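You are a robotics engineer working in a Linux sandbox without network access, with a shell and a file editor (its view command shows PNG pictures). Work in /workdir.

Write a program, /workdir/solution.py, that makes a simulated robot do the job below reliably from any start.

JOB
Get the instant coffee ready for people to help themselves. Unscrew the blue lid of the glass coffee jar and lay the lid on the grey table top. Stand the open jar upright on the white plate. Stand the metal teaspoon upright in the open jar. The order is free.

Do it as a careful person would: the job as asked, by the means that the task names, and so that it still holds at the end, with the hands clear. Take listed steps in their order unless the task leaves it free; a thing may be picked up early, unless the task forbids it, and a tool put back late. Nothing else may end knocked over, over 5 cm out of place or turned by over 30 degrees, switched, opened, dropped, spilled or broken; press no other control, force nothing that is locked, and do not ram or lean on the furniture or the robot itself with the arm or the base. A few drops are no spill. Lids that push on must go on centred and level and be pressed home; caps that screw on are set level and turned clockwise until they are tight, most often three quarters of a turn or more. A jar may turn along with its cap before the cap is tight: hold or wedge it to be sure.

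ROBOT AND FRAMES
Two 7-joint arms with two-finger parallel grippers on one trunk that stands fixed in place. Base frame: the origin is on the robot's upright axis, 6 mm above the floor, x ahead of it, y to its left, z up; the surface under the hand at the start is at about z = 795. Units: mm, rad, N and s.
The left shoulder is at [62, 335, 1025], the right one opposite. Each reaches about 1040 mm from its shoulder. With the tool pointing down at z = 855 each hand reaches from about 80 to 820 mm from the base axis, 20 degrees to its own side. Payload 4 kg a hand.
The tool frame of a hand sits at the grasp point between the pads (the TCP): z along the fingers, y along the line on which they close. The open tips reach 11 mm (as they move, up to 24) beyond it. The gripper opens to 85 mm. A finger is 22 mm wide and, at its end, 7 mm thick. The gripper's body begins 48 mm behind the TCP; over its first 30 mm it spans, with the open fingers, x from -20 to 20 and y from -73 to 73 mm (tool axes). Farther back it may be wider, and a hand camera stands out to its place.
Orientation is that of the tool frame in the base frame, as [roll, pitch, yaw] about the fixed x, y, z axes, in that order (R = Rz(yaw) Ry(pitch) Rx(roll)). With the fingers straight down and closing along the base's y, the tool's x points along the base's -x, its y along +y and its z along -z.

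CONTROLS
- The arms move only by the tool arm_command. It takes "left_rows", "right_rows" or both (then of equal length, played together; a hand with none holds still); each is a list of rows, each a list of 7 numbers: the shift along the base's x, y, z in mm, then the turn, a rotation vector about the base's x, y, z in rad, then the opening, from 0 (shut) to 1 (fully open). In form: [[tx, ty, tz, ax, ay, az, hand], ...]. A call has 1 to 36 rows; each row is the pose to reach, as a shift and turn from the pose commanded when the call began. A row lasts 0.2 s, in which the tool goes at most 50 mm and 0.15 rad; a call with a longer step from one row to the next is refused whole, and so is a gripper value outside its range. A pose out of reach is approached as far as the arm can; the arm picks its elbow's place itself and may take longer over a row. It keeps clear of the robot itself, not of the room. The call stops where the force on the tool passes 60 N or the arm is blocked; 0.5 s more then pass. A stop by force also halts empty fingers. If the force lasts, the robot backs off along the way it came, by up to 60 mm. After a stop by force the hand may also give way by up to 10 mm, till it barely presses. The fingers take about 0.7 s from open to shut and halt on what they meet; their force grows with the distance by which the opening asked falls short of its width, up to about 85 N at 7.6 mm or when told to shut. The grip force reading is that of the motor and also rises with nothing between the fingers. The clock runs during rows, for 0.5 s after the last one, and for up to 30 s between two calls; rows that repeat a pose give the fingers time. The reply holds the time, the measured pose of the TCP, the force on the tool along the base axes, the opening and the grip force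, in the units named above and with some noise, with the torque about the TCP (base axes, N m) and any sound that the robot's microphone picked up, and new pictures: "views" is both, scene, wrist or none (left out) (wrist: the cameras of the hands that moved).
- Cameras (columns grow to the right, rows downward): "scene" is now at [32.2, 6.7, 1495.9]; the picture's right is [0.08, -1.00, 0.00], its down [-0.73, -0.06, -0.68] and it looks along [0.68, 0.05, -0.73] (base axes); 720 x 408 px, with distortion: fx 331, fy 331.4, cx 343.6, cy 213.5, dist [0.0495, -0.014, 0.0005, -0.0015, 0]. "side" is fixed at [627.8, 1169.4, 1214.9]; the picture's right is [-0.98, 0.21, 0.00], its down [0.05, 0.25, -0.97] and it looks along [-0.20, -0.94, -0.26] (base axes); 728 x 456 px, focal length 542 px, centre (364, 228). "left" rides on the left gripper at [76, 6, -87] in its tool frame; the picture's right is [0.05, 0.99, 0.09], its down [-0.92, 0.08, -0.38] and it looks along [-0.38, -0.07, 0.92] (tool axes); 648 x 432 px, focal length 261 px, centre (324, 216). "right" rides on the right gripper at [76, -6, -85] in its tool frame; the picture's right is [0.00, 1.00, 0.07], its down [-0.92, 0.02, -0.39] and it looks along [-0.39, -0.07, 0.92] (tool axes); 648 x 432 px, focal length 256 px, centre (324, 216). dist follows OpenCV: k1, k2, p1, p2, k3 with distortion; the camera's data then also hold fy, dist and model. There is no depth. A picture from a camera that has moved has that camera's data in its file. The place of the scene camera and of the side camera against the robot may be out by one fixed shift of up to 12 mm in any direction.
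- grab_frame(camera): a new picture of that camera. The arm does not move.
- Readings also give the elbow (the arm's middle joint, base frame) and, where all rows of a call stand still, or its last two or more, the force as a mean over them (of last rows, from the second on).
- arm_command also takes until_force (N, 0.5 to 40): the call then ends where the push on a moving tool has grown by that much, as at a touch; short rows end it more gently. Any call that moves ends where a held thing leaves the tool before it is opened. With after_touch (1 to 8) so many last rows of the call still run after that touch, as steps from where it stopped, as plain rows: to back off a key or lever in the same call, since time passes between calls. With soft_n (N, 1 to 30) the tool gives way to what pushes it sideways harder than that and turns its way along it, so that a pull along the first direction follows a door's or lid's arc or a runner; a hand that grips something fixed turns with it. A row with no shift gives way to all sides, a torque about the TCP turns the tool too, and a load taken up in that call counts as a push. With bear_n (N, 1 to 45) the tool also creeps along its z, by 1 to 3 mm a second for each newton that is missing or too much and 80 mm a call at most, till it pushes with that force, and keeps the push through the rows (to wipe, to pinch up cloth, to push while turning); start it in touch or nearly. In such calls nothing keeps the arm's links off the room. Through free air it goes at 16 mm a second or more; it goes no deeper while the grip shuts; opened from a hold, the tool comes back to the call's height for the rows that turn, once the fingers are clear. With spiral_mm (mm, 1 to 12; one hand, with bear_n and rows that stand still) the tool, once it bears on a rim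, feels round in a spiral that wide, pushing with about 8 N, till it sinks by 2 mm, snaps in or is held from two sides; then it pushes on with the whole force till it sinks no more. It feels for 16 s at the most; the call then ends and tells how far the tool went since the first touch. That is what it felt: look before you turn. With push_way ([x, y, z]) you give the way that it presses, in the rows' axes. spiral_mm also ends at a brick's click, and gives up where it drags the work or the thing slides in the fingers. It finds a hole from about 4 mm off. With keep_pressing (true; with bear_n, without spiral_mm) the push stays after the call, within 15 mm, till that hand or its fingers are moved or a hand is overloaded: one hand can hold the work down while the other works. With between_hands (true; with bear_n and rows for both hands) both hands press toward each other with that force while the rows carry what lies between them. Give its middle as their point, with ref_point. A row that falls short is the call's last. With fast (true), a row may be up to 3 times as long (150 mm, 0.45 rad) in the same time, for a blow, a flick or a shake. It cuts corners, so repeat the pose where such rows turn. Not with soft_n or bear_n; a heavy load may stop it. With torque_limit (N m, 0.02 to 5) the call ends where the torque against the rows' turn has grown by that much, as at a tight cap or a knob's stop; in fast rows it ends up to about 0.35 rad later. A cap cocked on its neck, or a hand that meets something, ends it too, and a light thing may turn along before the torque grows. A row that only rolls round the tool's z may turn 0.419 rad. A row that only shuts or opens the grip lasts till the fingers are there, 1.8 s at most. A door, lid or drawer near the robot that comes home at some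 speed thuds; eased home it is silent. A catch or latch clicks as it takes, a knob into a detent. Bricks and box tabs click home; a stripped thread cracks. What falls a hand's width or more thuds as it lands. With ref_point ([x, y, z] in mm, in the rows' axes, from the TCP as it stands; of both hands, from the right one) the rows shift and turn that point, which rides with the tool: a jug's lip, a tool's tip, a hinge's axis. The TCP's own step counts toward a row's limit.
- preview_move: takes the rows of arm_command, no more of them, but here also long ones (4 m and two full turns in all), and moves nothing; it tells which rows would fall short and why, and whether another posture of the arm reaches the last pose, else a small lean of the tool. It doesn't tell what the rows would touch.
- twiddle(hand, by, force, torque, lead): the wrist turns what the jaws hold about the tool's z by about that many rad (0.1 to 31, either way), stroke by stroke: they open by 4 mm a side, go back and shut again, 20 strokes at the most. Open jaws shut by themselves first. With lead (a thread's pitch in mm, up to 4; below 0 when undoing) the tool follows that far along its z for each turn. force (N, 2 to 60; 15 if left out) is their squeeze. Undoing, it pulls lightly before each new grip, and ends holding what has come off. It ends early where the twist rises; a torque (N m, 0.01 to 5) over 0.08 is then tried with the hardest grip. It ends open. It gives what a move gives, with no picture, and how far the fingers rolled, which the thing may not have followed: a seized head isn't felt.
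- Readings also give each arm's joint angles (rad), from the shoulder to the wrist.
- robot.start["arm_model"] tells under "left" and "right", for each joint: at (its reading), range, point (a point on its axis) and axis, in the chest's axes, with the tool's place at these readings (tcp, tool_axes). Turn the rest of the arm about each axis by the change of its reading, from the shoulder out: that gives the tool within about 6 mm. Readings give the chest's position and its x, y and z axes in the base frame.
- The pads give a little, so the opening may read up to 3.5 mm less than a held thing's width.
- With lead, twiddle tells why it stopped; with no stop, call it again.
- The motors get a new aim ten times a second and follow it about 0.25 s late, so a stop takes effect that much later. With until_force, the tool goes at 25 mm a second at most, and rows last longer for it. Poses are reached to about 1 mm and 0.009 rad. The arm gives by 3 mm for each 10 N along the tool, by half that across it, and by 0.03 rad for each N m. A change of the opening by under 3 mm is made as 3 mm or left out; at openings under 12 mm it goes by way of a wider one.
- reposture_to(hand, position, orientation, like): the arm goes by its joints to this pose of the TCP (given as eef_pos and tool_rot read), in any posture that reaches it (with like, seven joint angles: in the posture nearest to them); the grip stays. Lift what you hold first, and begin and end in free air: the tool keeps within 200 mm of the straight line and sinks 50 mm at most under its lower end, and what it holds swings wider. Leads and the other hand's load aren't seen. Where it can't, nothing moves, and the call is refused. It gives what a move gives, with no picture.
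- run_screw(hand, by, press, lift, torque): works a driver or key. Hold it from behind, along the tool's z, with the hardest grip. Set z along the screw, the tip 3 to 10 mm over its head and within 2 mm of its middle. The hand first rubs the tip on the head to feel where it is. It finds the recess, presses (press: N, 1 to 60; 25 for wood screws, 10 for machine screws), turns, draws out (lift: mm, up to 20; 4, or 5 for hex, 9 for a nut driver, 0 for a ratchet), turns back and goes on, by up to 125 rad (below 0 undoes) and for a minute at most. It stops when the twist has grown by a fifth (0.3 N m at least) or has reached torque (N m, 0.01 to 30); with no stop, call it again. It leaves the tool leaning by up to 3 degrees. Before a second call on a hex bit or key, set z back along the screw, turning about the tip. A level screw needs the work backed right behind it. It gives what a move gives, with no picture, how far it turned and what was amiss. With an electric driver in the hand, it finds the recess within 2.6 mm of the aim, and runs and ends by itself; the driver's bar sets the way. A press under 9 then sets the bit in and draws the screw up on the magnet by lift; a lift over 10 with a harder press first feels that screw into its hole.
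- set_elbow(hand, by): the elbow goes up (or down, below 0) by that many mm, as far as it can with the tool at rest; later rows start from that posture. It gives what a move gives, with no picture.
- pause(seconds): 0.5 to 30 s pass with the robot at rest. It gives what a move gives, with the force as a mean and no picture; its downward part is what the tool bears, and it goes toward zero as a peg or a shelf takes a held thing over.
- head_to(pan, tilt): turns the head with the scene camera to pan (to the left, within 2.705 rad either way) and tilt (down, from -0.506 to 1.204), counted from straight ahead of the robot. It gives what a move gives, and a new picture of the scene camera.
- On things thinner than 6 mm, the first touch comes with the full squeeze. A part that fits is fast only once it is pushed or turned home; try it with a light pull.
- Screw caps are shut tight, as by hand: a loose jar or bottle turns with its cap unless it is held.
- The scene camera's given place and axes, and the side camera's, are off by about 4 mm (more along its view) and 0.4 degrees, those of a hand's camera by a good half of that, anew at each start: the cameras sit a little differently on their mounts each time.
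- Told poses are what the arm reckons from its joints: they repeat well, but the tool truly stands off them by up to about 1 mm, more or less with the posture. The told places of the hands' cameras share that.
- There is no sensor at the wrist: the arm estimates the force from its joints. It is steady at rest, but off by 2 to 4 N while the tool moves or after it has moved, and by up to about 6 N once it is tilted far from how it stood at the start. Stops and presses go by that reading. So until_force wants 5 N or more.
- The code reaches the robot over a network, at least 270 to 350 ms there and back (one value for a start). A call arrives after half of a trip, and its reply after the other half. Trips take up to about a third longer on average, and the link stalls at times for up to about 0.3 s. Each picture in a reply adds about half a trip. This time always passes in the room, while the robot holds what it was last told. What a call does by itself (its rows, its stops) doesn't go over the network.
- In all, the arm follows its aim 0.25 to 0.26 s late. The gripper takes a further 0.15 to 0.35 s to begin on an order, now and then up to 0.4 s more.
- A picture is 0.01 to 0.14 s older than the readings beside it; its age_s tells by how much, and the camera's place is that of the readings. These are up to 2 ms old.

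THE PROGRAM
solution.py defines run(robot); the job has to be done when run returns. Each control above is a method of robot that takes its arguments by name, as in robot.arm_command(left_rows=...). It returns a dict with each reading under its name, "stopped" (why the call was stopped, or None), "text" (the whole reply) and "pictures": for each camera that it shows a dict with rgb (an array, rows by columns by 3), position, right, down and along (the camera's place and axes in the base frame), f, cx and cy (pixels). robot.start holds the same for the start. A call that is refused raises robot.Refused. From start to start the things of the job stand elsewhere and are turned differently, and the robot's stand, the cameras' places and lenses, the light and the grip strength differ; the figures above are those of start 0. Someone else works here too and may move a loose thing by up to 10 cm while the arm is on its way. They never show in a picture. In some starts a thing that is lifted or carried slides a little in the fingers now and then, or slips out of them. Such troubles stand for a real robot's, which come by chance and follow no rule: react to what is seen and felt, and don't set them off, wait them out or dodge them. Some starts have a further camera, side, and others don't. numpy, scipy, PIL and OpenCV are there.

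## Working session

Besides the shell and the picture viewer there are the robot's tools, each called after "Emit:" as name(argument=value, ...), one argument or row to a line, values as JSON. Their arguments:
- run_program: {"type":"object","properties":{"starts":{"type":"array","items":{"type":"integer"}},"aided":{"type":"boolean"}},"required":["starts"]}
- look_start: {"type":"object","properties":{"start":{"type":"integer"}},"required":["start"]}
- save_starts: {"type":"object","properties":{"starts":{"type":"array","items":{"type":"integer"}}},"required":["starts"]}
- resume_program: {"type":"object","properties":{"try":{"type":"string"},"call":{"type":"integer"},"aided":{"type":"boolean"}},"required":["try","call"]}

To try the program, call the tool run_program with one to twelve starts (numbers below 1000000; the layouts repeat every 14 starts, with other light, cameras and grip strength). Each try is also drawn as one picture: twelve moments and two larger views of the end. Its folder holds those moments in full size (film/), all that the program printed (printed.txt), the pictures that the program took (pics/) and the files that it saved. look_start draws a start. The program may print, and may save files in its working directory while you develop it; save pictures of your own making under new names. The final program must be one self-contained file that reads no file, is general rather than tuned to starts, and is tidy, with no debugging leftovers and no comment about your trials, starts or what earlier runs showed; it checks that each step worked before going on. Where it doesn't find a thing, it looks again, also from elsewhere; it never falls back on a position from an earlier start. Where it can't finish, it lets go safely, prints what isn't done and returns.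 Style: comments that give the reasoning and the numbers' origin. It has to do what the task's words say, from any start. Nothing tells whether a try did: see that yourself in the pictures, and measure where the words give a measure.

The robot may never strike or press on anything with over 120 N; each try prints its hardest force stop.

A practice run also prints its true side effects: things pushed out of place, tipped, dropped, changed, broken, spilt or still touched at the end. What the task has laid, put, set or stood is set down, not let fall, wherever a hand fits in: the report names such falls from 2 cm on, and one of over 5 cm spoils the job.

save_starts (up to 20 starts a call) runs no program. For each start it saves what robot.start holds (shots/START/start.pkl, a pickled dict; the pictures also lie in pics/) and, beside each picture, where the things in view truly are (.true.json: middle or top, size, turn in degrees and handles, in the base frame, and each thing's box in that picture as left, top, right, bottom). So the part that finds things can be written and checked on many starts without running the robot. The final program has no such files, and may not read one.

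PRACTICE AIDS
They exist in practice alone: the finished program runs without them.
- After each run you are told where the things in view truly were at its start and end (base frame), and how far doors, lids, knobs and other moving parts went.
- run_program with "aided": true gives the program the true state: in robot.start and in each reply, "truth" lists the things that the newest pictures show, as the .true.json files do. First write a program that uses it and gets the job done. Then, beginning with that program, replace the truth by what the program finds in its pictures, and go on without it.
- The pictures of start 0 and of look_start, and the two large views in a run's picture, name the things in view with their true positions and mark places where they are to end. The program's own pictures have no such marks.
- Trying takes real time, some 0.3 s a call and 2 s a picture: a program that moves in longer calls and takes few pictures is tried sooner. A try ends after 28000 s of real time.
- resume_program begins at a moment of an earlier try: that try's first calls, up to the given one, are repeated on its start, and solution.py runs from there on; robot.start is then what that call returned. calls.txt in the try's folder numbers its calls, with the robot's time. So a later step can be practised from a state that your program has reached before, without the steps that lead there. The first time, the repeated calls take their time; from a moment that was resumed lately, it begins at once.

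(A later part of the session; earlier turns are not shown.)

View /workdir/runs/066_start183/film.png

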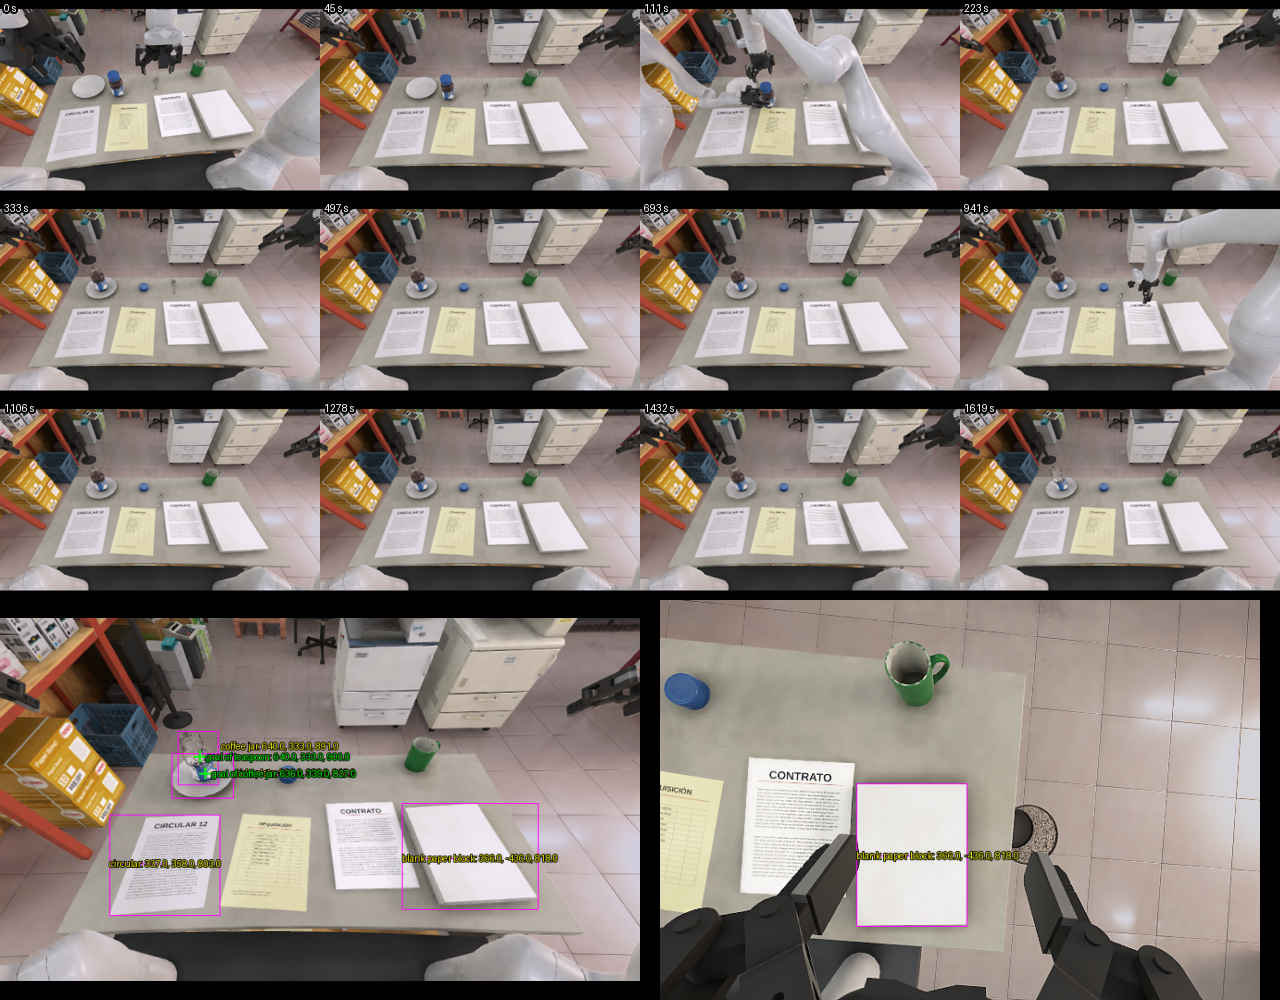

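View /tmp/a.png

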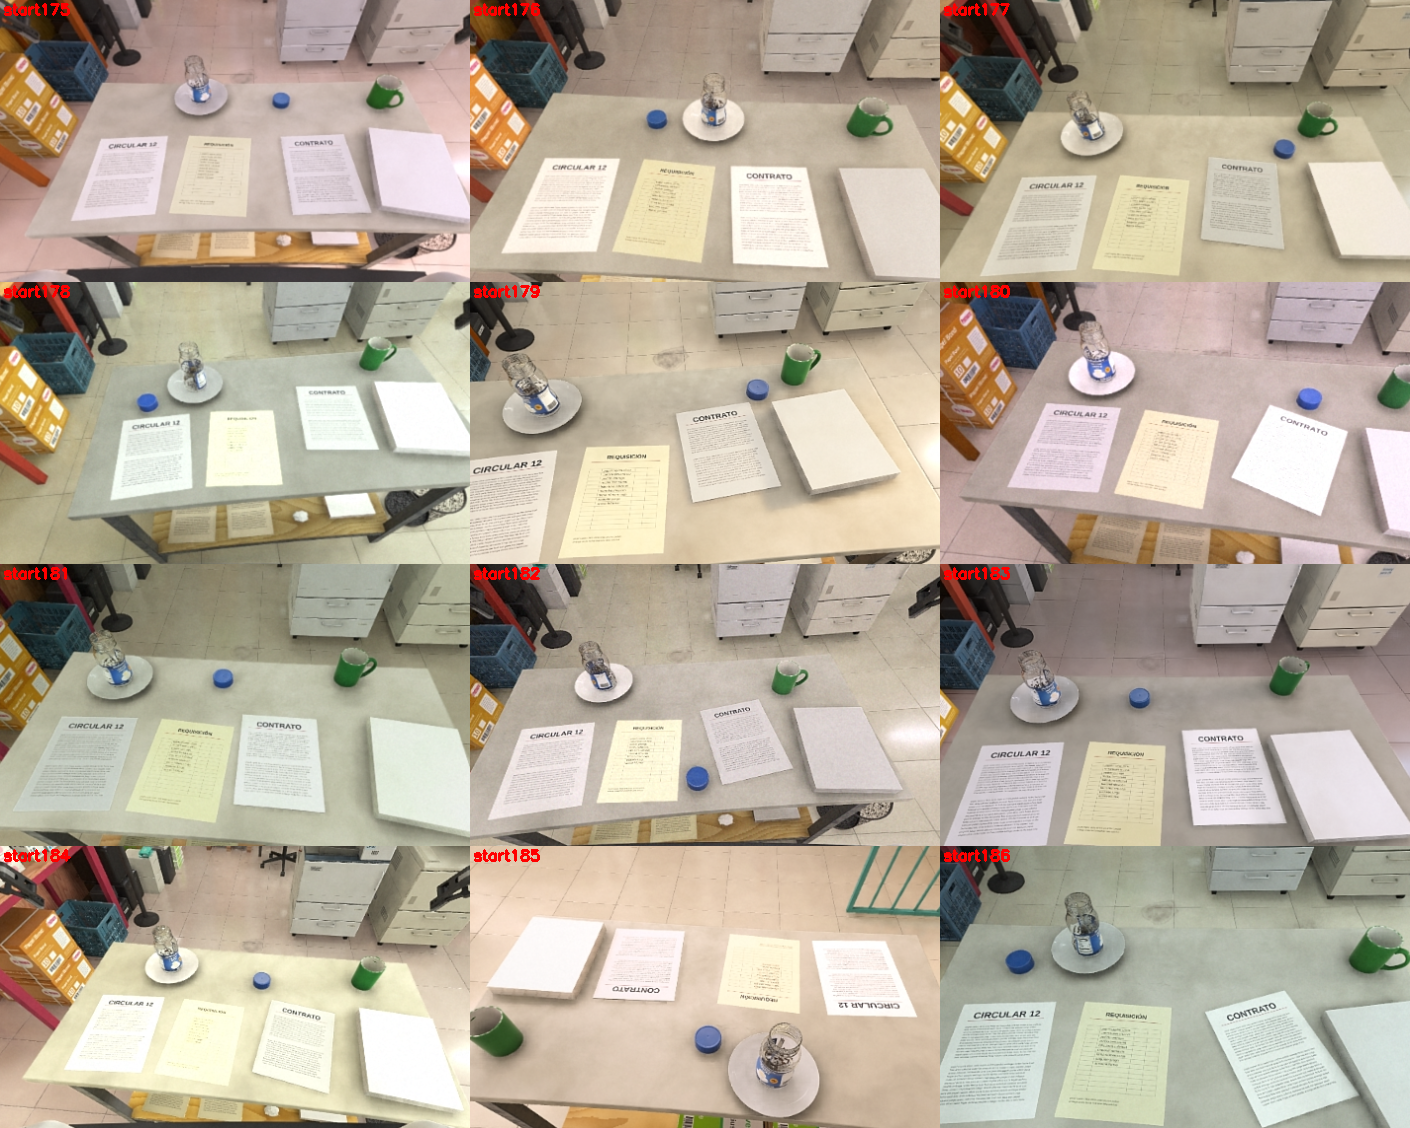

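```bash
cd /workdir && sed -n 1,48p solution.py; sed -n 230,317p solution.py; sed -n 400,410p solution.py; sed -n 481,509p solution.py; sed -n 575,672p solution.py
```

```text
"""Open the coffee jar, lay its lid on the table, stand it on the plate and stand the spoon in it.

The program works in rounds: it surveys the table, does the first step that is still missing and
surveys again. A thing that was moved or has slipped away is thus simply found anew.

  Jar:   one hand holds it by its waist from the side, the other unscrews the lid from above and
         lays it on bare table top; then the first hand carries the jar low over to the plate.
  Spoon: it is shorter than the jar is deep, so it can be set down in there only by fingers that
         point along it. One hand picks it off the table and offers the handle to the other.

Lengths are in mm, forces in N, angles in rad. A pose is a 4 x 4 matrix in the base frame.
"""
import functools
import itertools
import warnings

import cv2
import numpy as np
from scipy import ndimage
from scipy.spatial import cKDTree
from scipy.spatial.transform import Rotation

warnings.filterwarnings("ignore", category=RuntimeWarning)  # NaN stands for "not seen" throughout

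# Sizes of the things, as measured on them. Fits and grips allow for a few percent either way.
JAR_PROFILE = ((34, 3), (38, 10), (38.5, 38), (35, 60), (38.5, 88), (38.5, 110))  # the coffee's (radius, height)
JAR_RADIUS, JAR_HEIGHT, JAR_FLOOR = 40, 163, 7
WAIST_HEIGHT = 65
LID_RADIUS, LID_HEIGHT, LID_SEAT = 32.5, 26, 141  # seat: the lid's lower edge over the jar's foot
PLATE_RADIUS, PLATE_HEIGHT, PLATE_FLOOR, PLATE_WELL = 100, 20, 6, 60
WELL_PLAY = 22  # the jar's foot is 26 mm smaller than the plate's flat well; 4 go to seeing
MUG_RADIUS, MUG_HEIGHT, MUG_HANDLE = 39, 95, 38
TABLE_DEPTH, TABLE_WIDTH = 600, 1200
TABLE_GUESS = 795  # the top's height as the task gives it; the survey measures it
SPOON_LENGTH, SPOON_NECK = 140, 94
SPOON_SHAPE = np.array([  # from the handle's end: distance, half width, height over the table
    (0, 2.5, 2), (5, 4.8, 3), (50, 3.9, 8), (85, 2.2, 13), (94, 3.5, 11), (100, 9.5, 11),
    (107, 13, 11), (116, 14.5, 11), (126, 13, 11), (134, 9, 11), (140, 2, 11)])

UP = np.array([0.0, 0.0, 1.0])
SIDE = {"left": 1, "right": -1}
OTHER = {"left": "right", "right": "left"}
FULL_OPENING = 85


# ---------------------------------------------------------------------------------------------
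# Geometry and the robot's body
# ---------------------------------------------------------------------------------------------
# Seeing. There is no depth, so each finder proposes places in space and asks the pictures.
# ---------------------------------------------------------------------------------------------

AREA = grid(np.arange(170, 1000, 2.0), np.arange(-740, 740, 2.0))  # all that the arms reach


def cell_of(place):
    cell = np.round((place[:2] - AREA[0, 0, :2]) / 2).astype(int)
    return tuple(np.clip(cell, 0, np.subtract(AREA.shape[:2], 1)))


def around(place):
    """The cells of AREA where a thing last seen at this place can be: it may be moved by 100 mm."""
    return apart(AREA, place) < 125


def local_contrast(image, reach):
    """The range of an image's values within so many pixels."""
    steps = itertools.product(range(-reach, reach + 1), repeat=2)
    return np.ptp([np.roll(image, step, (0, 1)) for step in steps], axis=0)


class View:
    """A picture with its camera. Its colour maps are NaN where a screen hides the room."""

    def __init__(self, picture, screens=(), correction=0.0):
        self.origin = np.array(picture["position"]) + correction
        self.axes = np.array([picture[name] for name in ("right", "down", "along")])
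        self.focal = np.array([picture["f"], picture.get("fy", picture["f"])])
        self.centre = np.array([picture["cx"], picture["cy"]]) - 0.5
        self.distortion = picture.get("dist")

        rgb = cv2.GaussianBlur(picture["rgb"].astype(np.float32), (0, 0), 0.6) + 8  # 8 calms the blacks
        rgb[self.covered(screens, rgb.shape[:2])] = np.nan
        # Table, floor and paper fill most of any picture and are all but neutral, so dividing
        # by the medians takes out both colour cast and exposure.
        rgb /= np.nanmedian(rgb / rgb.mean(-1, keepdims=True), axis=(0, 1)) * np.nanmedian(rgb)
        red, green, blue = np.moveaxis(rgb, -1, 0)
        self.light, self.grey = np.log(rgb), np.log(rgb.mean(-1))
        self.blue = np.clip(8 * (0.88 - np.maximum(red, green) / blue), 0, 1)
        self.green = np.clip(8 * (0.88 - np.maximum(red, blue) / green), 0, 1)
        dark = np.clip(5 * (0.75 - rgb.mean(-1)), 0, 1)
        self.coffee_or_label = np.maximum(dark, self.blue) * (1 - self.green)
        self.busy = np.clip(8 * (local_contrast(self.grey, 2) - 0.15), 0, 1)

    def covered(self, screens, shape):
        """The pixels behind convex clouds of points, with a margin of 5."""
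        mask = np.zeros(shape, np.uint8)
        for screen in screens:
            pixels = self.project(screen)
            pixels = pixels[np.isfinite(pixels[:, 0])].astype(np.int32)
            if len(pixels) > 2:
                cv2.fillConvexPoly(mask, cv2.convexHull(pixels), 1)
        return cv2.dilate(mask, np.ones((11, 11))) > 0

    def hide(self, screens):
        """Blank tall things out of the grey map, in which flat things are looked for."""
        self.grey[self.covered(screens, self.grey.shape)] = np.nan

    def project(self, points):
        """Pixel coordinates; NaN for points that are not well in front of the lens."""
        local = (points - self.origin) @ self.axes.T
        xy = local[..., :2] / np.where(local[..., 2:] > 10, local[..., 2:], np.nan)
        if self.distortion is not None:
            # The polynomial holds only inside the picture; its skew terms stay under a pixel.
            k1, k2 = self.distortion[:2]
            square = np.minimum((xy * xy).sum(-1, keepdims=True), 3)
            xy = xy * (1 + square * (k1 + square * k2))
        return (xy * self.focal + self.centre).astype(np.float32)

    def at(self, image, points, nudge=0.0):
        """What one of the colour maps shows at points in space, optionally some pixels aside."""
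        pixels = np.nan_to_num(self.project(points) + np.float32(nudge), nan=-9)
        values = cv2.remap(image, pixels.reshape(len(pixels), -1, 2), None, cv2.INTER_LINEAR,
                           borderValue=(np.nan,) * 3)
        return values.reshape(pixels.shape[:-1] + image.shape[2:])


def search(score, start, spans, step):
    """The point within the spans (x, y, z) that scores best, coarsely and then finely."""
    best, spans = np.array(start, float), np.array(spans, float)
    for _ in range(2):
        points = best + grid(*(np.arange(-s, s + step / 2, step) for s in spans)).reshape(-1, 3)
        scores = np.nan_to_num(score(points))
        best, spans, step = points[np.argmax(scores)], np.minimum(spans, step), step / 4
    return best, scores.max()


def disc_mean(image, radius):
    kernel = cv2.getStructuringElement(cv2.MORPH_ELLIPSE, (2 * int(radius) + 1,) * 2).astype(np.float32)
    return cv2.filter2D(image, -1, kernel / kernel.sum())


def peaks(scores, count, gap):
    """Cells of the highest local maxima that lie at least the gap apart."""
    tops = np.argwhere((scores == ndimage.maximum_filter(scores, 2 * gap + 1)) & (scores > 0.02))
    return [tuple(cell) for cell in tops[np.argsort(-scores[tuple(tops.T)])[:count]]]


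def edge_field(view, points):
    """Edges on a level grid of points, as complex numbers that turn twice as fast as the edge's
    normal. Light on dark and dark on light then count alike, print and grain cancel out, and any
    edge that stands well out of the grain has the same weight."""
    light = view.at(view.grey, points)
    slope = cv2.Sobel(light, -1, 0, 1, scale=1 / 8) + 1j * cv2.Sobel(light, -1, 1, 0, scale=1 / 8)
    grain = max(0.015, 3 * np.nanquantile(np.abs(slope), 0.4))  # most of any picture is plain
    return slope ** 2 / (np.abs(slope) ** 2 + grain ** 2)


def along_outline(field, outline):
    """For each cell: how well the edges follow a closed outline (in cells) centred there, and
    which share of that outline is in sight."""
    sides = np.roll(outline, -1, axis=0) - outline
    normals = sides[:, 1] - 1j * sides[:, 0]
    half = int(np.abs(outline).max()) + 2
    cells = tuple(np.round(outline + sides / 2 + half).astype(int).T)
    pattern, weight = np.zeros((2 * half + 1,) * 2, np.complex64), np.zeros((2 * half + 1,) * 2, np.float32)
    np.add.at(pattern, cells, normals ** 2 / np.abs(normals))
    np.add.at(weight, cells, np.abs(normals))

    def correlate(image, kernel):
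        return cv2.filter2D(np.nan_to_num(image).astype(np.float32), -1, kernel / weight.sum(),
                            borderType=cv2.BORDER_CONSTANT)

    return (correlate(field.real, pattern.real) + correlate(field.imag, pattern.imag),
            correlate(np.isfinite(field), weight))


    return 2 * ndimage.distance_transform_edt(np.pad(on_table & np.isfinite(field) & ~marked, 1))[1:-1, 1:-1]


def spoon_outline():
    """Points round the spoon and their outward normals. The spoon's frame has its origin on the
    table under its middle, x toward the bowl and z up."""
    along = np.concatenate([[0.1, 2], np.arange(5, 94, 5.0), np.arange(94, 137, 2.5), [138.5, 139.9]])
    half, height = (np.interp(along, SPOON_SHAPE[:, 0], SPOON_SHAPE[:, i]) for i in (1, 2))
    side = np.column_stack([along - SPOON_LENGTH / 2, half, height])
    points = np.vstack([side, side[::-1] * (1, -1, 1)])
    return points, unit(np.cross(UP, np.roll(points, -1, 0) - np.roll(points, 1, 0)))


def fit_spoon(views, guess):
    """Refine a spoon's pose. The score is high where the picture changes across the outline but
    neither beside it nor, as print does, along it; and that on both sides of handle and bowl."""
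    outline, normals = spoon_outline()
    quarter = 2 * (outline[:, 0] > SPOON_NECK - SPOON_LENGTH / 2) + (outline[:, 1] > 0)

    def pose(change):  # a unit moves the outline across itself by about 1 mm at most
        return guess @ shift((2 * change[0], change[1], 0)) @ turn(UP * change[2] / 60)

    def edginess(changes):
        poses = np.array([pose(change) for change in changes])
        turns = poses[:, :3, :3].transpose(0, 2, 1)
        points, outward = outline @ turns + poses[:, None, :3, 3], normals @ turns
        offsets, scores = (2 * np.cross(guess[:3, 2], outward) - outward, -outward, 0, outward, 3 * outward), []
        for view in views:
            pixel = max(1.0, 1.1 * np.linalg.norm(guess[:3, 3] - view.origin) / view.focal[0])
            greys = np.array([view.at(view.grey, points + pixel * offset) for offset in offsets])
            jumps = np.array([np.ptp(some, axis=0) for some in (greys[:2], greys[1:4], greys[3:])])
            along, across, beside = jumps / (jumps + 0.3)
            scores.append(across - np.maximum(beside, 0.7 * along))
        scores = np.nan_to_num(np.nanmean(scores, 0))
        quarters = np.array([scores[:, quarter == k].mean(1) for k in range(4)])
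        return 0.7 * quarters.mean(0) + 0.3 * quarters.min(0)

    change, score = search(edginess, (0, 0, 0), (6, 6, 6), 1.5)
    return pose(change), score


def spoon_match(glitter, edges, angle):
    """For each cell of AREA: how much it looks as if the spoon lay there, turned by that angle.

    It mirrors the room, so it has no colour of its own. Its bowl glitters out to both flanks, and
    the edges at its handle run lengthwise, unlike those of letters, and end with it, unlike a sheet's.
    """
    def excess(image, part, other_part, share):
        kernel = part / part.sum() - share * other_part / other_part.sum()
        return np.maximum(0, cv2.filter2D(image.astype(np.float32), -1, kernel))

    x, y, _ = np.moveaxis(placed(turn(-angle * UP), grid(*[np.arange(-100, 101, 2.0)] * 2)), -1, 0)
    aside = np.abs(y) - np.interp(x + SPOON_LENGTH / 2, SPOON_SHAPE[:, 0], SPOON_SHAPE[:, 1])
    past, past_neck = np.abs(x) - SPOON_LENGTH / 2, x + SPOON_LENGTH / 2 > SPOON_NECK
    distance = np.maximum(aside, past)
    on, beside, beyond = distance < 0.5, (distance > 5) & (distance < 16), (aside < 3) & (past > 6) & (past < 30)
    flanks = [excess(glitter, on * past_neck * np.maximum(0, 4 + side * y), beside, 0.5) for side in (1, -1)]
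    return np.minimum(*flanks) * excess(-(edges * np.exp(-2j * angle)).real, on & ~past_neck, beyond, 1)


def find_spoons(views, where, ground):
    """Likely poses of the spoon with their scores, the best first. Ground is what it would lie on,
    as a point for each cell of AREA."""
    level = ground + 8 * UP
    contrast = np.nanmedian([local_contrast(view.at(view.grey, level), 1) for view in views], 0)
    glitter = np.nan_to_num(np.clip(2.5 * contrast - 0.2, 0, 1), nan=0.3)
    edges = np.nan_to_num(np.nanmean([edge_field(view, level) for view in views], 0))
    angles = np.radians(np.arange(0, 360, 6))
    matches = [spoon_match(glitter, edges, angle) for angle in angles]

    best, fits, found = np.max(matches, 0), [], []
    # The peaks may lie close together, since bold print beside the spoon may match better.
    for rank, cell in enumerate(peaks(best * where, 14, 6)):
        guess = shift(ground[cell]) @ turn(angles[np.argmax([match[cell] for match in matches])] * UP)
        # Its shadow or an edge beside the handle can draw the match farther aside than one fit searches.
        # So it is fitted twice; the best matches also swung about the bowl, which has to gain a sixth.
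        for swing in (0, -0.3, -0.15, 0.15, 0.3) if rank < 2 else (0,):
            pose, outline = fit_spoon(views, fit_spoon(views, guess @ turn(swing * UP, (SPOON_NECK / 2, 0, 0)))[0])
            fits.append((pose, outline * best[cell] * (6 / 7 if swing else 1)))
    for pose, score in sorted(fits, key=lambda fit: -fit[1]):
        if all(apart(pose[:3, 3], better[:3, 3]) > 40 for better, _ in found):
            found.append((pose, score))
    return found


# ---------------------------------------------------------------------------------------------
# Moving
# ---------------------------------------------------------------------------------------------

TOUCH_FORCE = 6  # just over the 2 to 4 N by which the force reading drifts in motion
SHAPES = {  # points on each thing, in its own frame
    "jar": rings([(JAR_RADIUS, z) for z in (0, 40, 80, 125)] + [(LID_RADIUS, LID_SEAT + LID_HEIGHT)]),
    "lid": rings([(LID_RADIUS, 0), (LID_RADIUS, LID_HEIGHT)]),
    "mug": np.vstack([rings([(MUG_RADIUS, 0), (MUG_RADIUS, MUG_HEIGHT)]),
                      grid([MUG_RADIUS + MUG_HANDLE], [-10, 10], [15, MUG_HEIGHT]).reshape(-1, 3)]),
    "spoon": np.array([(x - SPOON_LENGTH / 2, side * y, z) for x, y, z in SPOON_SHAPE for side in (-1, 1)]),
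}
GRIP_WIDTHS = {"jar": (69, 83.5), "lid": (57, 70), "spoon": (1.2, 33)}  # readings that mean "held"
```

```bash
cd /workdir && sed -n 900,1072p solution.py; sed -n 1199,1228p solution.py; sed -n 1524,1617p solution.py; sed -n 1718,1812p solution.py; ls dev
```

```text
STANDS = ((330, 170, 0.35), (520, 150, 0.6), (700, 260, 0.65), (490, 450, 0.5))
# Offsets (x, |y|) of the stands for looking again, when something was not found.
ELSEWHERE = ((0, 0), (-30, 110), (35, 30), (-50, 60))


def stand_pose(hand, stand, offset=(0, 0)):
    x, y, tilt = stand
    position = (x + offset[0], SIDE[hand] * (y + offset[1]), TABLE_GUESS + 400)
    return make_pose(position, (np.sin(tilt), 0, -np.cos(tilt)), heading(0))


def from_line(points, start, end):
    """Distance, as seen from above, of points from the stretch between two places."""
    way = (end - start)[:2]
    share = np.clip((points - start)[..., :2] @ way / max(way @ way, 1), 0, 1)
    return apart(points, start[:2] + share[..., None] * way)


def cheapest(costs):
    """Up to 60 points of AREA, 15 mm apart at least, by rising cost."""
    for _ in range(60):
        if np.isfinite(costs.min()):
            spot = AREA.reshape(-1, 3)[np.argmin(costs)]
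            costs[apart(AREA, spot) < 15] = np.inf
            yield spot


class Scene:
    """Feet of the round things, poses of mug and spoon (None if not found), and maps over AREA."""

    def __init__(self, rig):
        self.rig = rig
        self.table = self.plate = self.jar = self.lid = self.mug = self.spoon = None
        self.inside = None  # distance inside the table's outline
        self.ground = None  # AREA at the height of the table or, where that stands, half that of the plate
        self.room = None  # radius of bare top round each cell
        self.ever_room = 0.0  # the same, at its largest so far: it tells what the lid now covers
        self.not_bare = []  # places that looked bare but did not feel so
        self.spoons = []  # all that looks like the spoon from afar, the likeliest first
        self.missed_pinches = []  # where the fingers went down without getting it
        self.look_alikes = []  # where it seemed to be from afar, but was not
        self.jar_unseen = None  # where a close look last failed to make out the jar
        self.jar_alarms = []  # where close looks have put it instead; each place is checked by one survey
        self.poor_surveys = 0
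        self.begun = self.lid_laid = self.spoon_in_jar = False

    def survey(self, spoon_wanted):
        rig, shots = self.rig, []
        for stand in STANDS:
            for hand in SIDE:
                rig.travel(hand, stand_pose(hand, stand, ELSEWHERE[self.poor_surveys % len(ELSEWHERE)]))
            shots += [(hand, rig.shoot(hand)) for hand in SIDE]
        if self.table is None:
            for hand in SIDE:
                rig.camera_error[hand] = camera_error([(shot[0], shot[2]) for name, shot in shots if name == hand])
        views = [rig.look(hand, shot) for hand, shot in shots]
        # The head's camera is too far out to measure by, but its angle helps to rule things out.
        self.read(views, rig.look("scene"), spoon_wanted)
        if any(thing is None for thing in [self.plate, self.jar, self.lid] + [self.spoon] * spoon_wanted):
            self.poor_surveys += 1
        self.publish()

    def measure_table(self, views, head_view):
        if not self.begun:  # once the jar has been gripped, the height is proven
            self.table = table_height(views, TABLE_GUESS)
            for _ in range(2):  # the lid on the jar tells the height better; each fit may correct it by 12 mm
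                lid = find_lid(views, np.ones(AREA.shape[:2], bool), [self.table + LID_SEAT])
                if lid is not None:
                    self.table = lid[2] - LID_SEAT
        self.inside = find_table_top(views, head_view, self.table, STANDS[-1][0] * heading(0))

    def read(self, views, head_view, spoon_wanted):
        if self.table is None or self.poor_surveys:  # a wrong height or outline would hide things for good
            self.measure_table(views, head_view)
        where, all_views = self.inside > 10, views + [head_view]

        self.plate = find_plate(views, where, self.table)
        on_plate = np.zeros_like(where) if self.plate is None else apart(AREA, self.plate) < PLATE_RADIUS
        self.ground = AREA + (self.table + PLATE_HEIGHT / 2 * on_plate[..., None]) * UP
        self.mug = find_mug(all_views, where, self.table)
        self.lid = find_lid(views, where, self.table + np.array([0, PLATE_HEIGHT, LID_SEAT]))

        def foot_under(point):
            return np.append(point[:2], self.table + PLATE_FLOOR * on_plate[cell_of(point)])

        if self.lid is not None and self.lid[2] > self.table + LID_SEAT / 2:
            jar = self.lid
        else:
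            for other in (self.lid, None if self.mug is None else self.mug[:3, 3]):
                if other is not None:  # from above, either is a dark disc like the jar
                    where = where & (apart(AREA, other) > 2 * LID_RADIUS)
            jar = find_jar(all_views, where, self.table)
            if jar is None:
                jar = find_clear_jar(all_views, where, self.table + PLATE_FLOOR)
            else:
                jar, _ = fit_outline(views, "coffee_or_label", JAR_PROFILE, foot_under(jar), FOOT_SEARCH[1:])
        self.jar = None if jar is None else foot_under(jar)

        tall = [SHAPES[name] + foot for name, foot in (("jar", self.jar), ("lid", self.lid)) if foot is not None]
        tall += [] if self.mug is None else [placed(self.mug, SHAPES["mug"])]
        for view in views:
            view.hide(tall)
        self.room = bare_room(views, self.table, self.inside > 0)
        if self.plate is not None:
            self.room = np.minimum(self.room, apart(AREA, self.plate) - PLATE_RADIUS)
        self.ever_room = np.maximum(self.ever_room, self.room)

        spoons = find_spoons(views, self.inside > 10, self.ground) if spoon_wanted else []
        spoons.sort(key=lambda spoon: -spoon[1] * self.trust(spoon[0]))
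        self.spoons = [pose for pose, score in spoons if score > 0.008][:4]  # a faint spoon scores 0.02
        self.spoon = self.spoons[0] if self.spoons else None

    def publish(self):
        """Tell the rig what stands in its way. The mug gets 8 mm extra, since it is never seen closely."""
        obstacles = [("table", self.table * UP, np.inf, 0), ("trunk and head", np.zeros(3), 130, np.inf),
                     ("plate", self.plate, PLATE_RADIUS, PLATE_HEIGHT),
                     ("jar", self.jar, JAR_RADIUS, LID_SEAT + LID_HEIGHT),
                     ("lid", None if self.jar_shut() else self.lid, LID_RADIUS, LID_HEIGHT)]
        if self.mug is not None:
            handle = placed(self.mug, (MUG_RADIUS + MUG_HANDLE / 2, 0, 0))
            obstacles += [("mug", self.mug[:3, 3], MUG_RADIUS + 8, MUG_HEIGHT),
                          ("mug", handle, MUG_HANDLE / 2 + 8, MUG_HEIGHT - 10)]
        self.rig.obstacles = [one for one in obstacles if one[1] is not None and not self.rig.holder(one[0])]

    def put_jar(self, foot):
        if self.jar_shut():
            self.lid = self.lid + foot - self.jar
        self.jar = foot
        self.publish()

    def confirms_jar(self, seen, within):
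        """Whether a close look agrees with the survey; if not, that calls for a new survey.

        One picture may fail against a difficult background. So where the new survey has found
        the jar in the same place again, the survey holds.
        """
        if seen is not None and apart(seen, self.jar) < within:
            return True
        if self.jar_unseen is None or apart(self.jar_unseen, self.jar) > 10:
            self.jar_unseen = self.jar
            raise Setback("the jar is not where it was")
        return False

    def jar_shut(self):
        return self.jar is not None and self.lid is not None and apart(self.lid, self.jar) < JAR_RADIUS

    def on_plate(self, foot, within=PLATE_RADIUS):
        return self.plate is not None and apart(foot, self.plate) < within

    def lid_on_table(self):
        """A lid that has only fallen there has not been laid down."""
        return (self.lid_laid and self.lid is not None and self.lid[2] < self.table + 12
                and self.ever_room[cell_of(self.lid)] > LID_RADIUS - 8)

    def misses_near(self, point, radius):
        return sum(apart(tips, point) < radius for tips in self.missed_pinches)

    def trust(self, spoon):
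        """How far to believe in a spoon seen in that pose. It is halved for each false alarm there, for
        every two misses, and for a bowl on the table's edge, where things on the floor show."""
        alarms = sum(apart(place, spoon[:3, 3]) < 30 for place in self.look_alikes)
        on_edge = self.inside[cell_of(placed(spoon, (SPOON_NECK / 2, 0, 0)))] < 10
        return 0.5 ** (alarms + self.misses_near(spoon[:3, 3], SPOON_LENGTH / 2) / 2 + on_edge)

    def from_spoon(self, points):
        if self.spoon is None:
            return np.inf
        return from_line(points, *placed(self.spoon, [(-SPOON_LENGTH / 2, 0, 0), (SPOON_LENGTH / 2, 0, 0)]))


# ---------------------------------------------------------------------------------------------
# The lid
# ---------------------------------------------------------------------------------------------
def close_in(rig, scene, hand, name, plan, see):
    """Go to the first of the planned poses and look at the thing from there, until it is where the
    plan took it to be. Gives the poses planned for where it was seen last."""
    settled = False
    for _ in range(5):
        poses = plan()
        if poses is None:
            raise Setback(f"the {hand} hand cannot get at the {name}")
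        if settled:
            return poses
        rig.travel(hand, poses[0])
        seen = see()
        if seen is None:
            raise Setback(f"the {name} is not where it was")
        settled = np.linalg.norm(seen - getattr(scene, name)) < 12
        setattr(scene, name, seen)
        scene.publish()
    raise Setback(f"the {name} does not stay in its place")


# ---------------------------------------------------------------------------------------------
# The jar
# ---------------------------------------------------------------------------------------------

# Pitched down by 10 degrees, the hand's plug stays 24 mm over the table, above the plate's rim,
# and its camera stays out of the circle of the fingers that turn the lid.
SIDE_PITCH = np.radians(10)
CARRY_HEIGHT = 38  # clears the plate's rim and the pad of paper, with a margin for sliding
LIFTING_REACH = 870  # from about 920 mm out, the shoulder's motor cannot raise the jar

def pinch_opening(spoon_in_tool):
    """What leaves each finger 7 mm beside the handle or the bowl, whichever lies between them."""
    place = placed(np.linalg.inv(spoon_in_tool), tip_reach(0) * UP)[0] + SPOON_LENGTH / 2
    return 22 if place < SPOON_NECK else 43


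def pinches(rig, scene, hand):
    """Ways to pick the spoon up, as (effort, poses from above down), the least effort first. After
    two misses at one place, the others get their turn."""
    floor = scene.spoon[2, 3]
    under = ("table", "plate") if floor > scene.table + 1 else ("table",)
    ways = []
    for place, drawback in PINCHES.items():
        spot = placed(scene.spoon, (place - SPOON_LENGTH / 2, 0, 0))
        drawback += 4 * (scene.misses_near(spot, 20) // 2)
        ways += [(lean + drawback, lean, spot) for lean in np.arange(0, 0.56, 0.05)]
    for effort, lean, spot in sorted(ways, key=lambda way: way[0]):
        across = bearing(rig.outward(hand, spot)) + np.pi / 2
        grips = [turn(-lean * heading(across + aside), spot)
                 @ backed(make_pose(spot, -UP, facing * scene.spoon[:3, 0]), tip_reach(0))
                 for facing in (1, -1) for aside in np.arange(8 if lean else 1) * np.pi / 4]
        for grip in sorted(grips, key=lambda grip: rig.strain(hand, [grip])):
            opening = pinch_opening(np.linalg.solve(grip, scene.spoon))
            if (opening - 7) * abs(grip[2, 1]) > 9:  # the upper finger would pass over the spoon
                continue
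            lowest = placed(grip, np.vstack(hand_parts(opening)))[:, 2].min()
            grip = shift((floor - lowest) * UP) @ grip  # a leaning hand lands on a corner
            poses = [rig.leaning(hand, backed(grip, 90), 0.5), shift(20 * UP) @ grip, grip]
            if rig.feasible(hand, poses, opening, 2, under) and rig.feasible(hand, poses[:1], FULL_OPENING, 15):
                yield effort, poses


def best_pinch(rig, scene, hand):
    """Effort and poses of the hand's best way to pick the spoon up. A pinch that it cannot be passed on
    from means laying it down again first, which counts as much as 2 rad of lean."""
    angle, best = grip_angle(rig, scene, OTHER[hand]), (np.inf, None)
    for effort, poses in pinches(rig, scene, hand):
        if effort > best[0]:
            break
        if handover(rig, scene, hand, np.linalg.solve(poses[-1], scene.spoon), angle, 14):
            return effort + angle, poses
        best = min(best, (effort + 2, poses), key=lambda option: option[0])
    return best


def reach_spoon(rig, scene):
    """Bring the better placed hand over the spoon. Gives the hand and the poses down to the pinch."""
    effort, hand = min((best_pinch(rig, scene, hand)[0], hand) for hand in SIDE)
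    if not np.isfinite(effort):
        raise Setback("no hand can get at the spoon")

    def plan():
        return best_pinch(rig, scene, hand)[1]

    def see():  # print scores up to 0.04; the spoon 0.05 or more, but face down, on print or the plate just 0.02
        spot = scene.spoon[:3, 3]
        for pose, score in find_spoons([rig.look(hand)], around(spot) & (scene.inside > 0), scene.ground):
            if score > (0.02 if apart(pose[:3, 3], spot) < 25 or scene.on_plate(spot) else 0.045):
                return pose
        return None

    rig.travel(OTHER[hand], stand_pose(OTHER[hand], STANDS[-1]))
    return hand, close_in(rig, scene, hand, "spoon", plan, see)


def pick_spoon(rig, scene):
    for scene.spoon in scene.spoons:
        try:
            hand, (over, near, grip) = reach_spoon(rig, scene)
            break
        except Setback as setback:
            print("Setback:", setback)
            scene.look_alikes.append(scene.spoon[:3, 3])
    else:
        scene.poor_surveys += 1
        raise Setback("the spoon was not picked up")
    tips = placed(grip, tip_reach(0) * UP)
    # The tips shut just clear of the table. After a miss they brush it: on its face, the spoon lies lower.
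    clearance = -1 if scene.misses_near(tips, 20) else 1.5
    clearance -= 7 * abs(grip[2, 1])  # a leaning hand's lower finger rises on its 7 mm way to the spoon
    scene.missed_pinches.append(tips)
    rig.grip(hand, pinch_opening(np.linalg.solve(grip, scene.spoon)))
    rig.travel(hand, over)
    rig.move(hand, between(over, near, 4)[2:3], 25.0)
    if rig.move(hand, [near], 4.0, TOUCH_FORCE) or not rig.feel(hand, grip):
        raise Setback("the fingers did not find the table beside the spoon")
    rig.move(hand, [shift(clearance * UP) @ rig.tool(hand)])
    if not rig.take(hand, "spoon", scene.spoon):
        raise Setback("the fingers missed the spoon")
    scene.missed_pinches.pop()
    scene.look_alikes += [spoon[:3, 3] for spoon in scene.spoons if apart(spoon[:3, 3], tips) > SPOON_LENGTH]
    rig.move(hand, [near, over], 20.0)


def serve_spoon(rig, scene):
    if not rig.holder("spoon"):
        pick_spoon(rig, scene)
    hand = rig.holder("spoon")
    if hand and rig.loads[hand][1][2, 0] < 0.7:  # it lies across the fingers, not along them
        poses = handover(rig, scene, hand, rig.loads[hand][1], grip_angle(rig, scene, OTHER[hand]), 8)
        if poses is None or not pass_spoon(rig, hand, *poses):
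            lay_spoon(rig, scene, hand)
            raise Setback("the spoon could not be passed on as it was held")
    if not rig.holder("spoon"):
        raise Setback("the spoon has slipped out")
    stand_spoon(rig, scene, rig.holder("spoon"))


# ---------------------------------------------------------------------------------------------
# The job
# ---------------------------------------------------------------------------------------------

ROUNDS = 40
TRIES = 20  # for each step: a thing may slip from the fingers several times running


def clear_hands(rig, scene):
    """From any state to the hands at rest. The jar is set down; a lid or spoon stays in hand."""
    hands = sorted(SIDE, key=lambda hand: -rig.tool(hand)[2, 3])  # the upper one first
    for hand in hands:
        if rig.holder("jar") == hand:
            set_jar_down(rig, scene, hand, scene.table)
            leave_jar(rig, scene, hand)
        elif hand not in rig.loads and rig.asked[hand] == 0:
            rig.release(hand, FULL_OPENING if rig.width(hand) > 40 else rig.width(hand) + 10)
        if scene.table is not None:
            scene.publish()
        if min(rig.gap(np.vstack(rig.parts(hand)[:-1])), rig.arm_gap(hand, [rig.angles(hand)])) < 30:
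            way_out = (rig.leaning(hand, backed(rig.tool(hand), distance), 0.3) for distance in (80, 60, 40, 20))
            rig.move(hand, [next((pose for pose in way_out if pose is not None), rig.tool(hand))], 15.0)
    for hand in hands:
        rig.travel(hand, stand_pose(hand, STANDS[-1]))
        if hand not in rig.loads and rig.width(hand) < FULL_OPENING - 1:
            rig.release(hand)


def missing_steps(rig, scene):
    """What is not done, each with its step, or with None where the step cannot be begun.
    A thing that is still in hand is dealt with first."""
    found = scene.jar is not None and scene.plate is not None
    opened = found and not scene.jar_shut()
    lid_loose = opened and scene.lid is not None
    plate_free = found and not (lid_loose and scene.on_plate(scene.lid))
    served = opened and scene.on_plate(scene.jar, WELL_PLAY)
    steps = (
        ("lid", "the lid was not laid on the table top", scene.lid_on_table(), lid_loose, move_lid),
        ("jar", "the jar does not stand open on the plate", served, plate_free, serve_jar),
        ("spoon", "the spoon was not stood in the jar", scene.spoon_in_jar, served and scene.spoons, serve_spoon))
    return {text: step if opened and rig.holder(name) or ready and not rig.loads else None
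            for name, text, done, ready, step in steps if not done}


def put_down_loads(rig, scene):
    """On giving up: lower whatever is still in hand until it touches, and let go there."""
    for hand in list(rig.loads):
        rest = rig.tool(hand)
        rig.feel(hand, shift((scene.table - rest[2, 3]) * UP) @ rest)
        rig.release(hand)
        rig.move(hand, [rest])


def run(robot):
    rig = Rig(robot)
    scene = Scene(rig)
    rig.call("head_to", pan=0.0, tilt=0.95)  # the whole table is then in the head's picture
    missing, tried = {"the table could not be surveyed": None}, []
    for round_number in range(ROUNDS):
        try:
            clear_hands(rig, scene)
            scene.survey(not scene.spoon_in_jar and not rig.holder("spoon"))
            missing = missing_steps(rig, scene)
            if not missing:
                print("Done: the lid lies on the table, and the jar stands on the plate with the spoon in it.")
                return
            ready = [step for step in missing.values() if step and tried.count(step) < TRIES]
            step = min(ready, key=tried.count, default=None)
            tried.append(step)
            if round_number == ROUNDS - 1 or tried[-len(ELSEWHERE):] == [None] * len(ELSEWHERE):
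                break  # no round is left to check a step, or no survey from any stand has shown a way on
            if step:
                step(rig, scene)
        except (Setback, robot.Refused) as setback:
            print("Setback:", setback)
    for last_resort in (put_down_loads, clear_hands):
        try:
            last_resort(rig, scene)
        except (Setback, robot.Refused) as setback:
            print("Setback:", setback)
    print("Not done:", "; ".join(missing))
allread.py
cam.py
cands.pkl
close.pkl
cov.py
e1.py
e2.py
e3.py
e4.py
e5.py
e6.py
e7.py
e8.py
e9.py
ends.py
exp_drag.py
exp_pinch.py
exp_print.py
fake.py
feats.pkl
final_026.py
final_041.py
final_049.py
final_051.py
final_058.py
final_059.py
final_061.py
final_065.py
hgt.py
hooks.py
hooks2.py
inhand.py
lib0.py
marg.pkl
mk_close.py
mk_side.py
mk_side2.py
mkset.py
mkset2.py
mkset3.py
model0.py
moves.py
off.py
picks.py
plain.py
rep.py
resume.py
seq.py
set
set2
set2.idx
side.pkl
side2.pkl
t1.py
t2.py
t3.py
t_ab.py
t_bare.py
t_face.py
t_h.py
t_hem.py
t_lean.py
t_lidw.py
t_lie.py
t_marg.py
t_mug.py
t_s2.py
t_s3.py
t_s4.py
t_s5.py
t_short.py
t_side.py
t_side2.py
t_side3.py
t_side4.py
t_sp.py
t_tr.py
t_tr2.py
t_tr3.py
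t_tr4.py
tab2.py
tabcache.py
tabeval.py
wrap.py
```

```bash
cd /workdir && python - <<'E'
import cv2,numpy as np
ns='179_right 181_right 184_right 206_right 210_right 212_right 498_right 500_right 166_right'.split()
ims=[]
for n in ns:
    im=cv2.imread(f'runs/066_start183/pics/{n}.png'); im=cv2.resize(im,(486,324),interpolation=cv2.INTER_AREA); cv2.putText(im,n,(3,14),0,.5,(0,0,255),2); ims.append(im)
cv2.imwrite('/tmp/b.png',np.vstack([np.hstack(ims[i:i+3]) for i in range(0,9,3)]))
E
```

```text
(no output)
```

View /tmp/b.png

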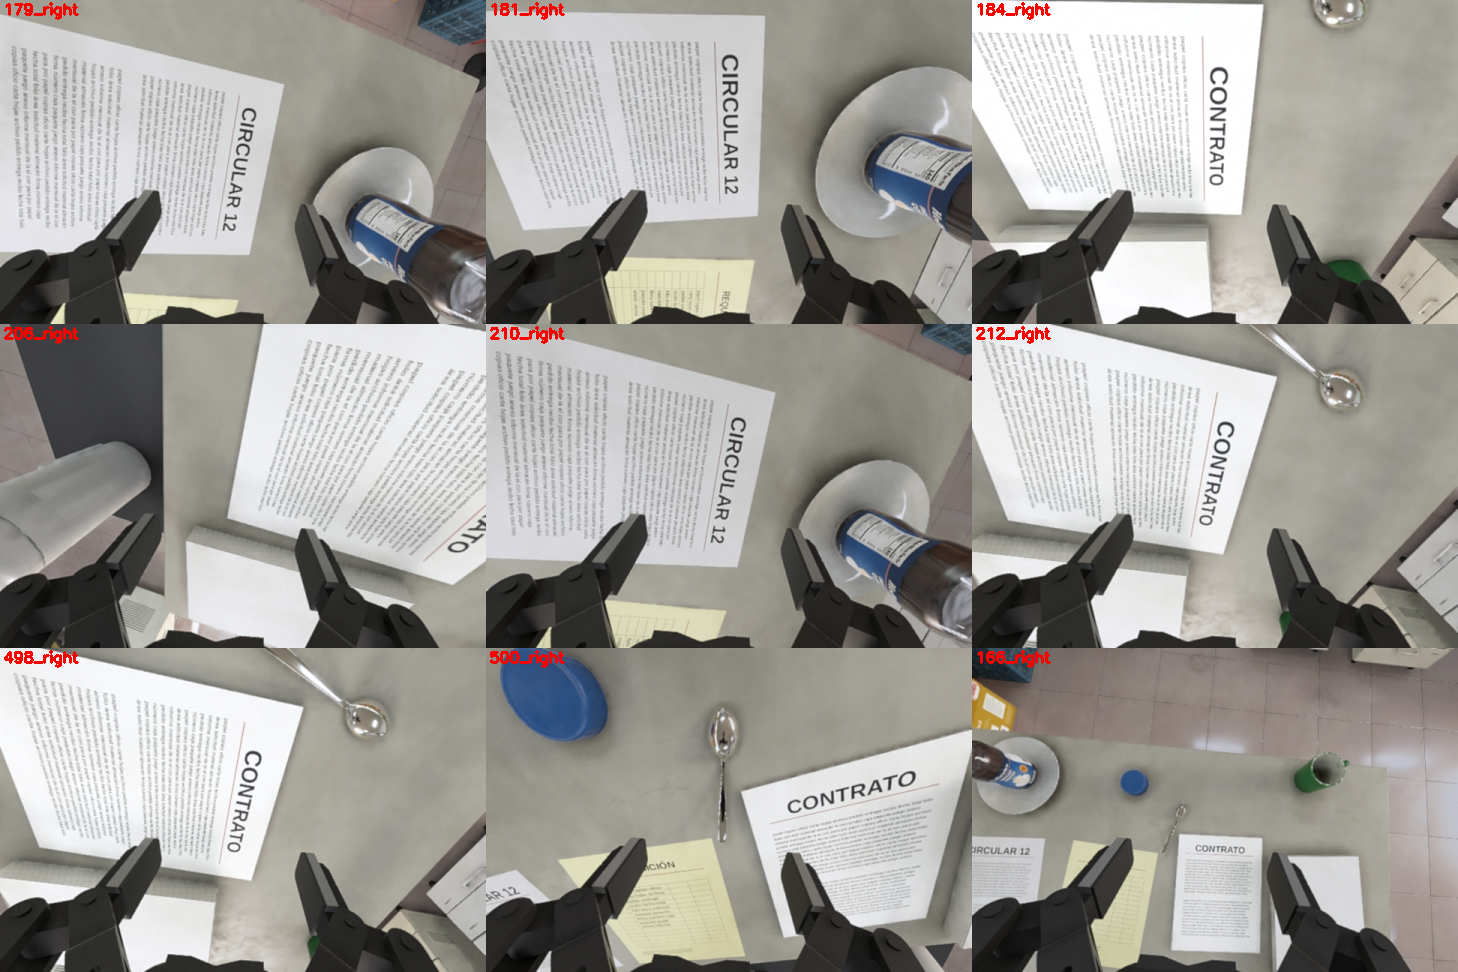

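```bash
cd /workdir; cmp solution.py dev/final_065.py && echo same; nproc; cat dev/t_s5.py; echo ------; cat dev/mkset3.py; echo -----; cat dev/rep.py | head -70; echo ----; cat mk.sh fin.sh; ls dev/set2 | wc -l; ls -lt dev | head -12
```

```text
same
2
exec(open('/workdir/dev/t_s2.py').read())
def f(g): d=get(g); return judge(d,find_spoons(d['V'],d['where'],d['ground']))
for k in 'SCF':
    J=pmap(f,k); report(J,6 if k!='F' else 0); print('  true',np.sort([round(1000*j['s']) for j in J])[:16],'false',[(j['id'],round(1000*j['f'])) for j in sorted(J,key=lambda j:-j['f'])[:8]])
    if k!='F': print('  off',[(j['id'],j['e']) for j in J if (np.abs(j['e'])>(6,3.5,4)).any()])
------
exec(open('/workdir/dev/mkset2.py').read().split("for name in sys")[0])
for name in sys.argv[1:]:
    n=name.split('start')[1]
    t=next((t for f in glob.glob(f'/workdir/shots/{n}/pics/*.true.json') for t in json.load(open(f))['things'] if t['name']=='teaspoon'),None)
    if not t: continue
    t=(np.array(t['centre']),np.radians(t['yaw']),t['tilt'])
    R=Plain(name); sc=Scene(None); V,H=R.survey(0); sc.read(V,H,False)
    D=[dict(kind='S',name=name,i=0,V=[slim(v) for v in V],where=sc.inside>10,z=sc.table,t=t,room=sc.room.astype(np.float16),g=sc.ground[...,2].astype(np.float32))]
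    pickle.dump(D,open(f'/workdir/dev/set2/{name}.pkl','wb'))
-----
# replay helpers: views of a recorded try
import pickle,glob,time,sys,os
OFFLINE=True
exec(open('/workdir/dev/off.py').read())
class Rec:
    def __init__(s,name):
        s.name=name; s.rec=pickle.load(open(f'/workdir/runs/{name}/rec.pkl','rb')); s.start=s.rec[0][2]; s.rig=Rig(s)
        s.frames=[i for i,r in enumerate(s.rec) if r[0]=='grab_frame']
        s.n=[s.cam(i) for i in s.frames].index('scene')
        for h in SIDE:
            sh=[s.shot(i) for i in s.frames[:s.n] if s.cam(i)==h]
            s.rig.camera_error[h]=camera_error([(a,c) for a,b,c in sh])
    def cam(s,i): return s.rec[i][1]['camera']
    def state(s,i): return next(r[2] for r in s.rec[i::-1] if isinstance(r[2],dict) and 'time_s' in r[2] and 'left_eef_pos' in r[2])
    def pic(s,i):
        p=dict(s.rec[i][2]['pictures'][s.cam(i)]); p['rgb']=cv2.imdecode(np.frombuffer(p['rgb'],np.uint8),1); return p
    def grab_frame(s,camera): return {'pictures':{camera:s.pic(s.i)}}
    def shot(s,i): s.i=i; s.rig.state=s.state(i); return s.rig.shoot(s.cam(i))
    def view(s,i): return s.rig.look(s.cam(i),s.shot(i))
    def truth(s,i):
        T={}
        for r in s.rec[:i+1]:
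            if isinstance(r[2],dict):
                for t in r[2].get('truth') or []: T[t['name']]=t
        return T
    def foot(s,i,name):
        t=s.truth(i)[{'jar':'coffee jar','plate':'side plate','spoon':'teaspoon'}.get(name,name)]; return np.array(t['centre'][:2]+[t['foot_top_z'][0]])
    def who(s):
        # call number -> calling functions of the next call with readings
        return {int(l.split()[0][1:]):l for l in open(f'/workdir/runs/{s.name}/log.txt') if l.startswith('#')}

    def surveys(s):
        F=s.frames; return [F[k-s.n:k+1] for k in range(s.n,len(F)) if s.cam(F[k])=='scene']
    def crop(s,i,c,rad=110,n=300,marks=(),mask=False):
        V=s.view(i); im=s.pic(i)['rgb']; p=V.project(c)
        if not np.isfinite(p).all(): return np.zeros((n,n,3),np.uint8)
        if mask: m=np.isnan(V.grey); im[m]=im[m]//2+np.array([0,60,0],np.uint8)
        k=n/2/(rad*V.focal[0]/((c-V.origin)@V.axes[2]))
        o=cv2.warpAffine(im,np.array([[k,0,n/2-k*p[0]],[0,k,n/2-k*p[1]]]),(n,n),flags=cv2.INTER_CUBIC)
        for pts,col in marks:
            for q in (V.project(pts)-p)*k+n/2:
                if np.isfinite(q).all(): cv2.circle(o,tuple(np.round(q).astype(int)),0,col,-1)
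        cv2.putText(o,f'{s.name[-7:]} {i}',(2,10),0,.35,(255,255,0)); return o
def save(rows,f='/tmp/a.png'): cv2.imwrite(f,np.vstack([np.hstack(r) for r in rows])[...,::-1])
----
#!/bin/sh
cd /workdir; cat src/p[0-9]*.py dev/wrap.py > solution.py; python -m py_compile solution.py
#!/bin/sh
cd /workdir; cat src/p[0-9]*.py | grep -v '^ *note(' > solution.py; python -m py_compile solution.py; awk 'length>120{print FILENAME": "FNR": "length}' solution.py; python -m pyflakes solution.py 2>/dev/null; wc -l solution.py
87
total 429296
-rw-r--r-- 1 agent agent     93844 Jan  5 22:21 final_065.py
-rw-r--r-- 1 agent agent       831 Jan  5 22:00 hooks2.py
-rw-r--r-- 1 agent agent      1646 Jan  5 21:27 t_lie.py
-rw-r--r-- 1 agent agent 157259614 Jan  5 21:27 close.pkl
-rw-r--r-- 1 agent agent      1001 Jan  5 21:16 mk_close.py
-rw-r--r-- 1 agent agent      1107 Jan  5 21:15 t_lean.py
-rw-r--r-- 1 agent agent       555 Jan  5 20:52 ends.py
-rw-r--r-- 1 agent agent     93292 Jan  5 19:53 final_061.py
-rw-r--r-- 1 agent agent      1883 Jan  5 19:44 t_side4.py
-rw-r--r-- 1 agent agent       927 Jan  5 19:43 t_side3.py
-rw-r--r-- 1 agent agent 141698830 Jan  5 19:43 side2.pkl
```

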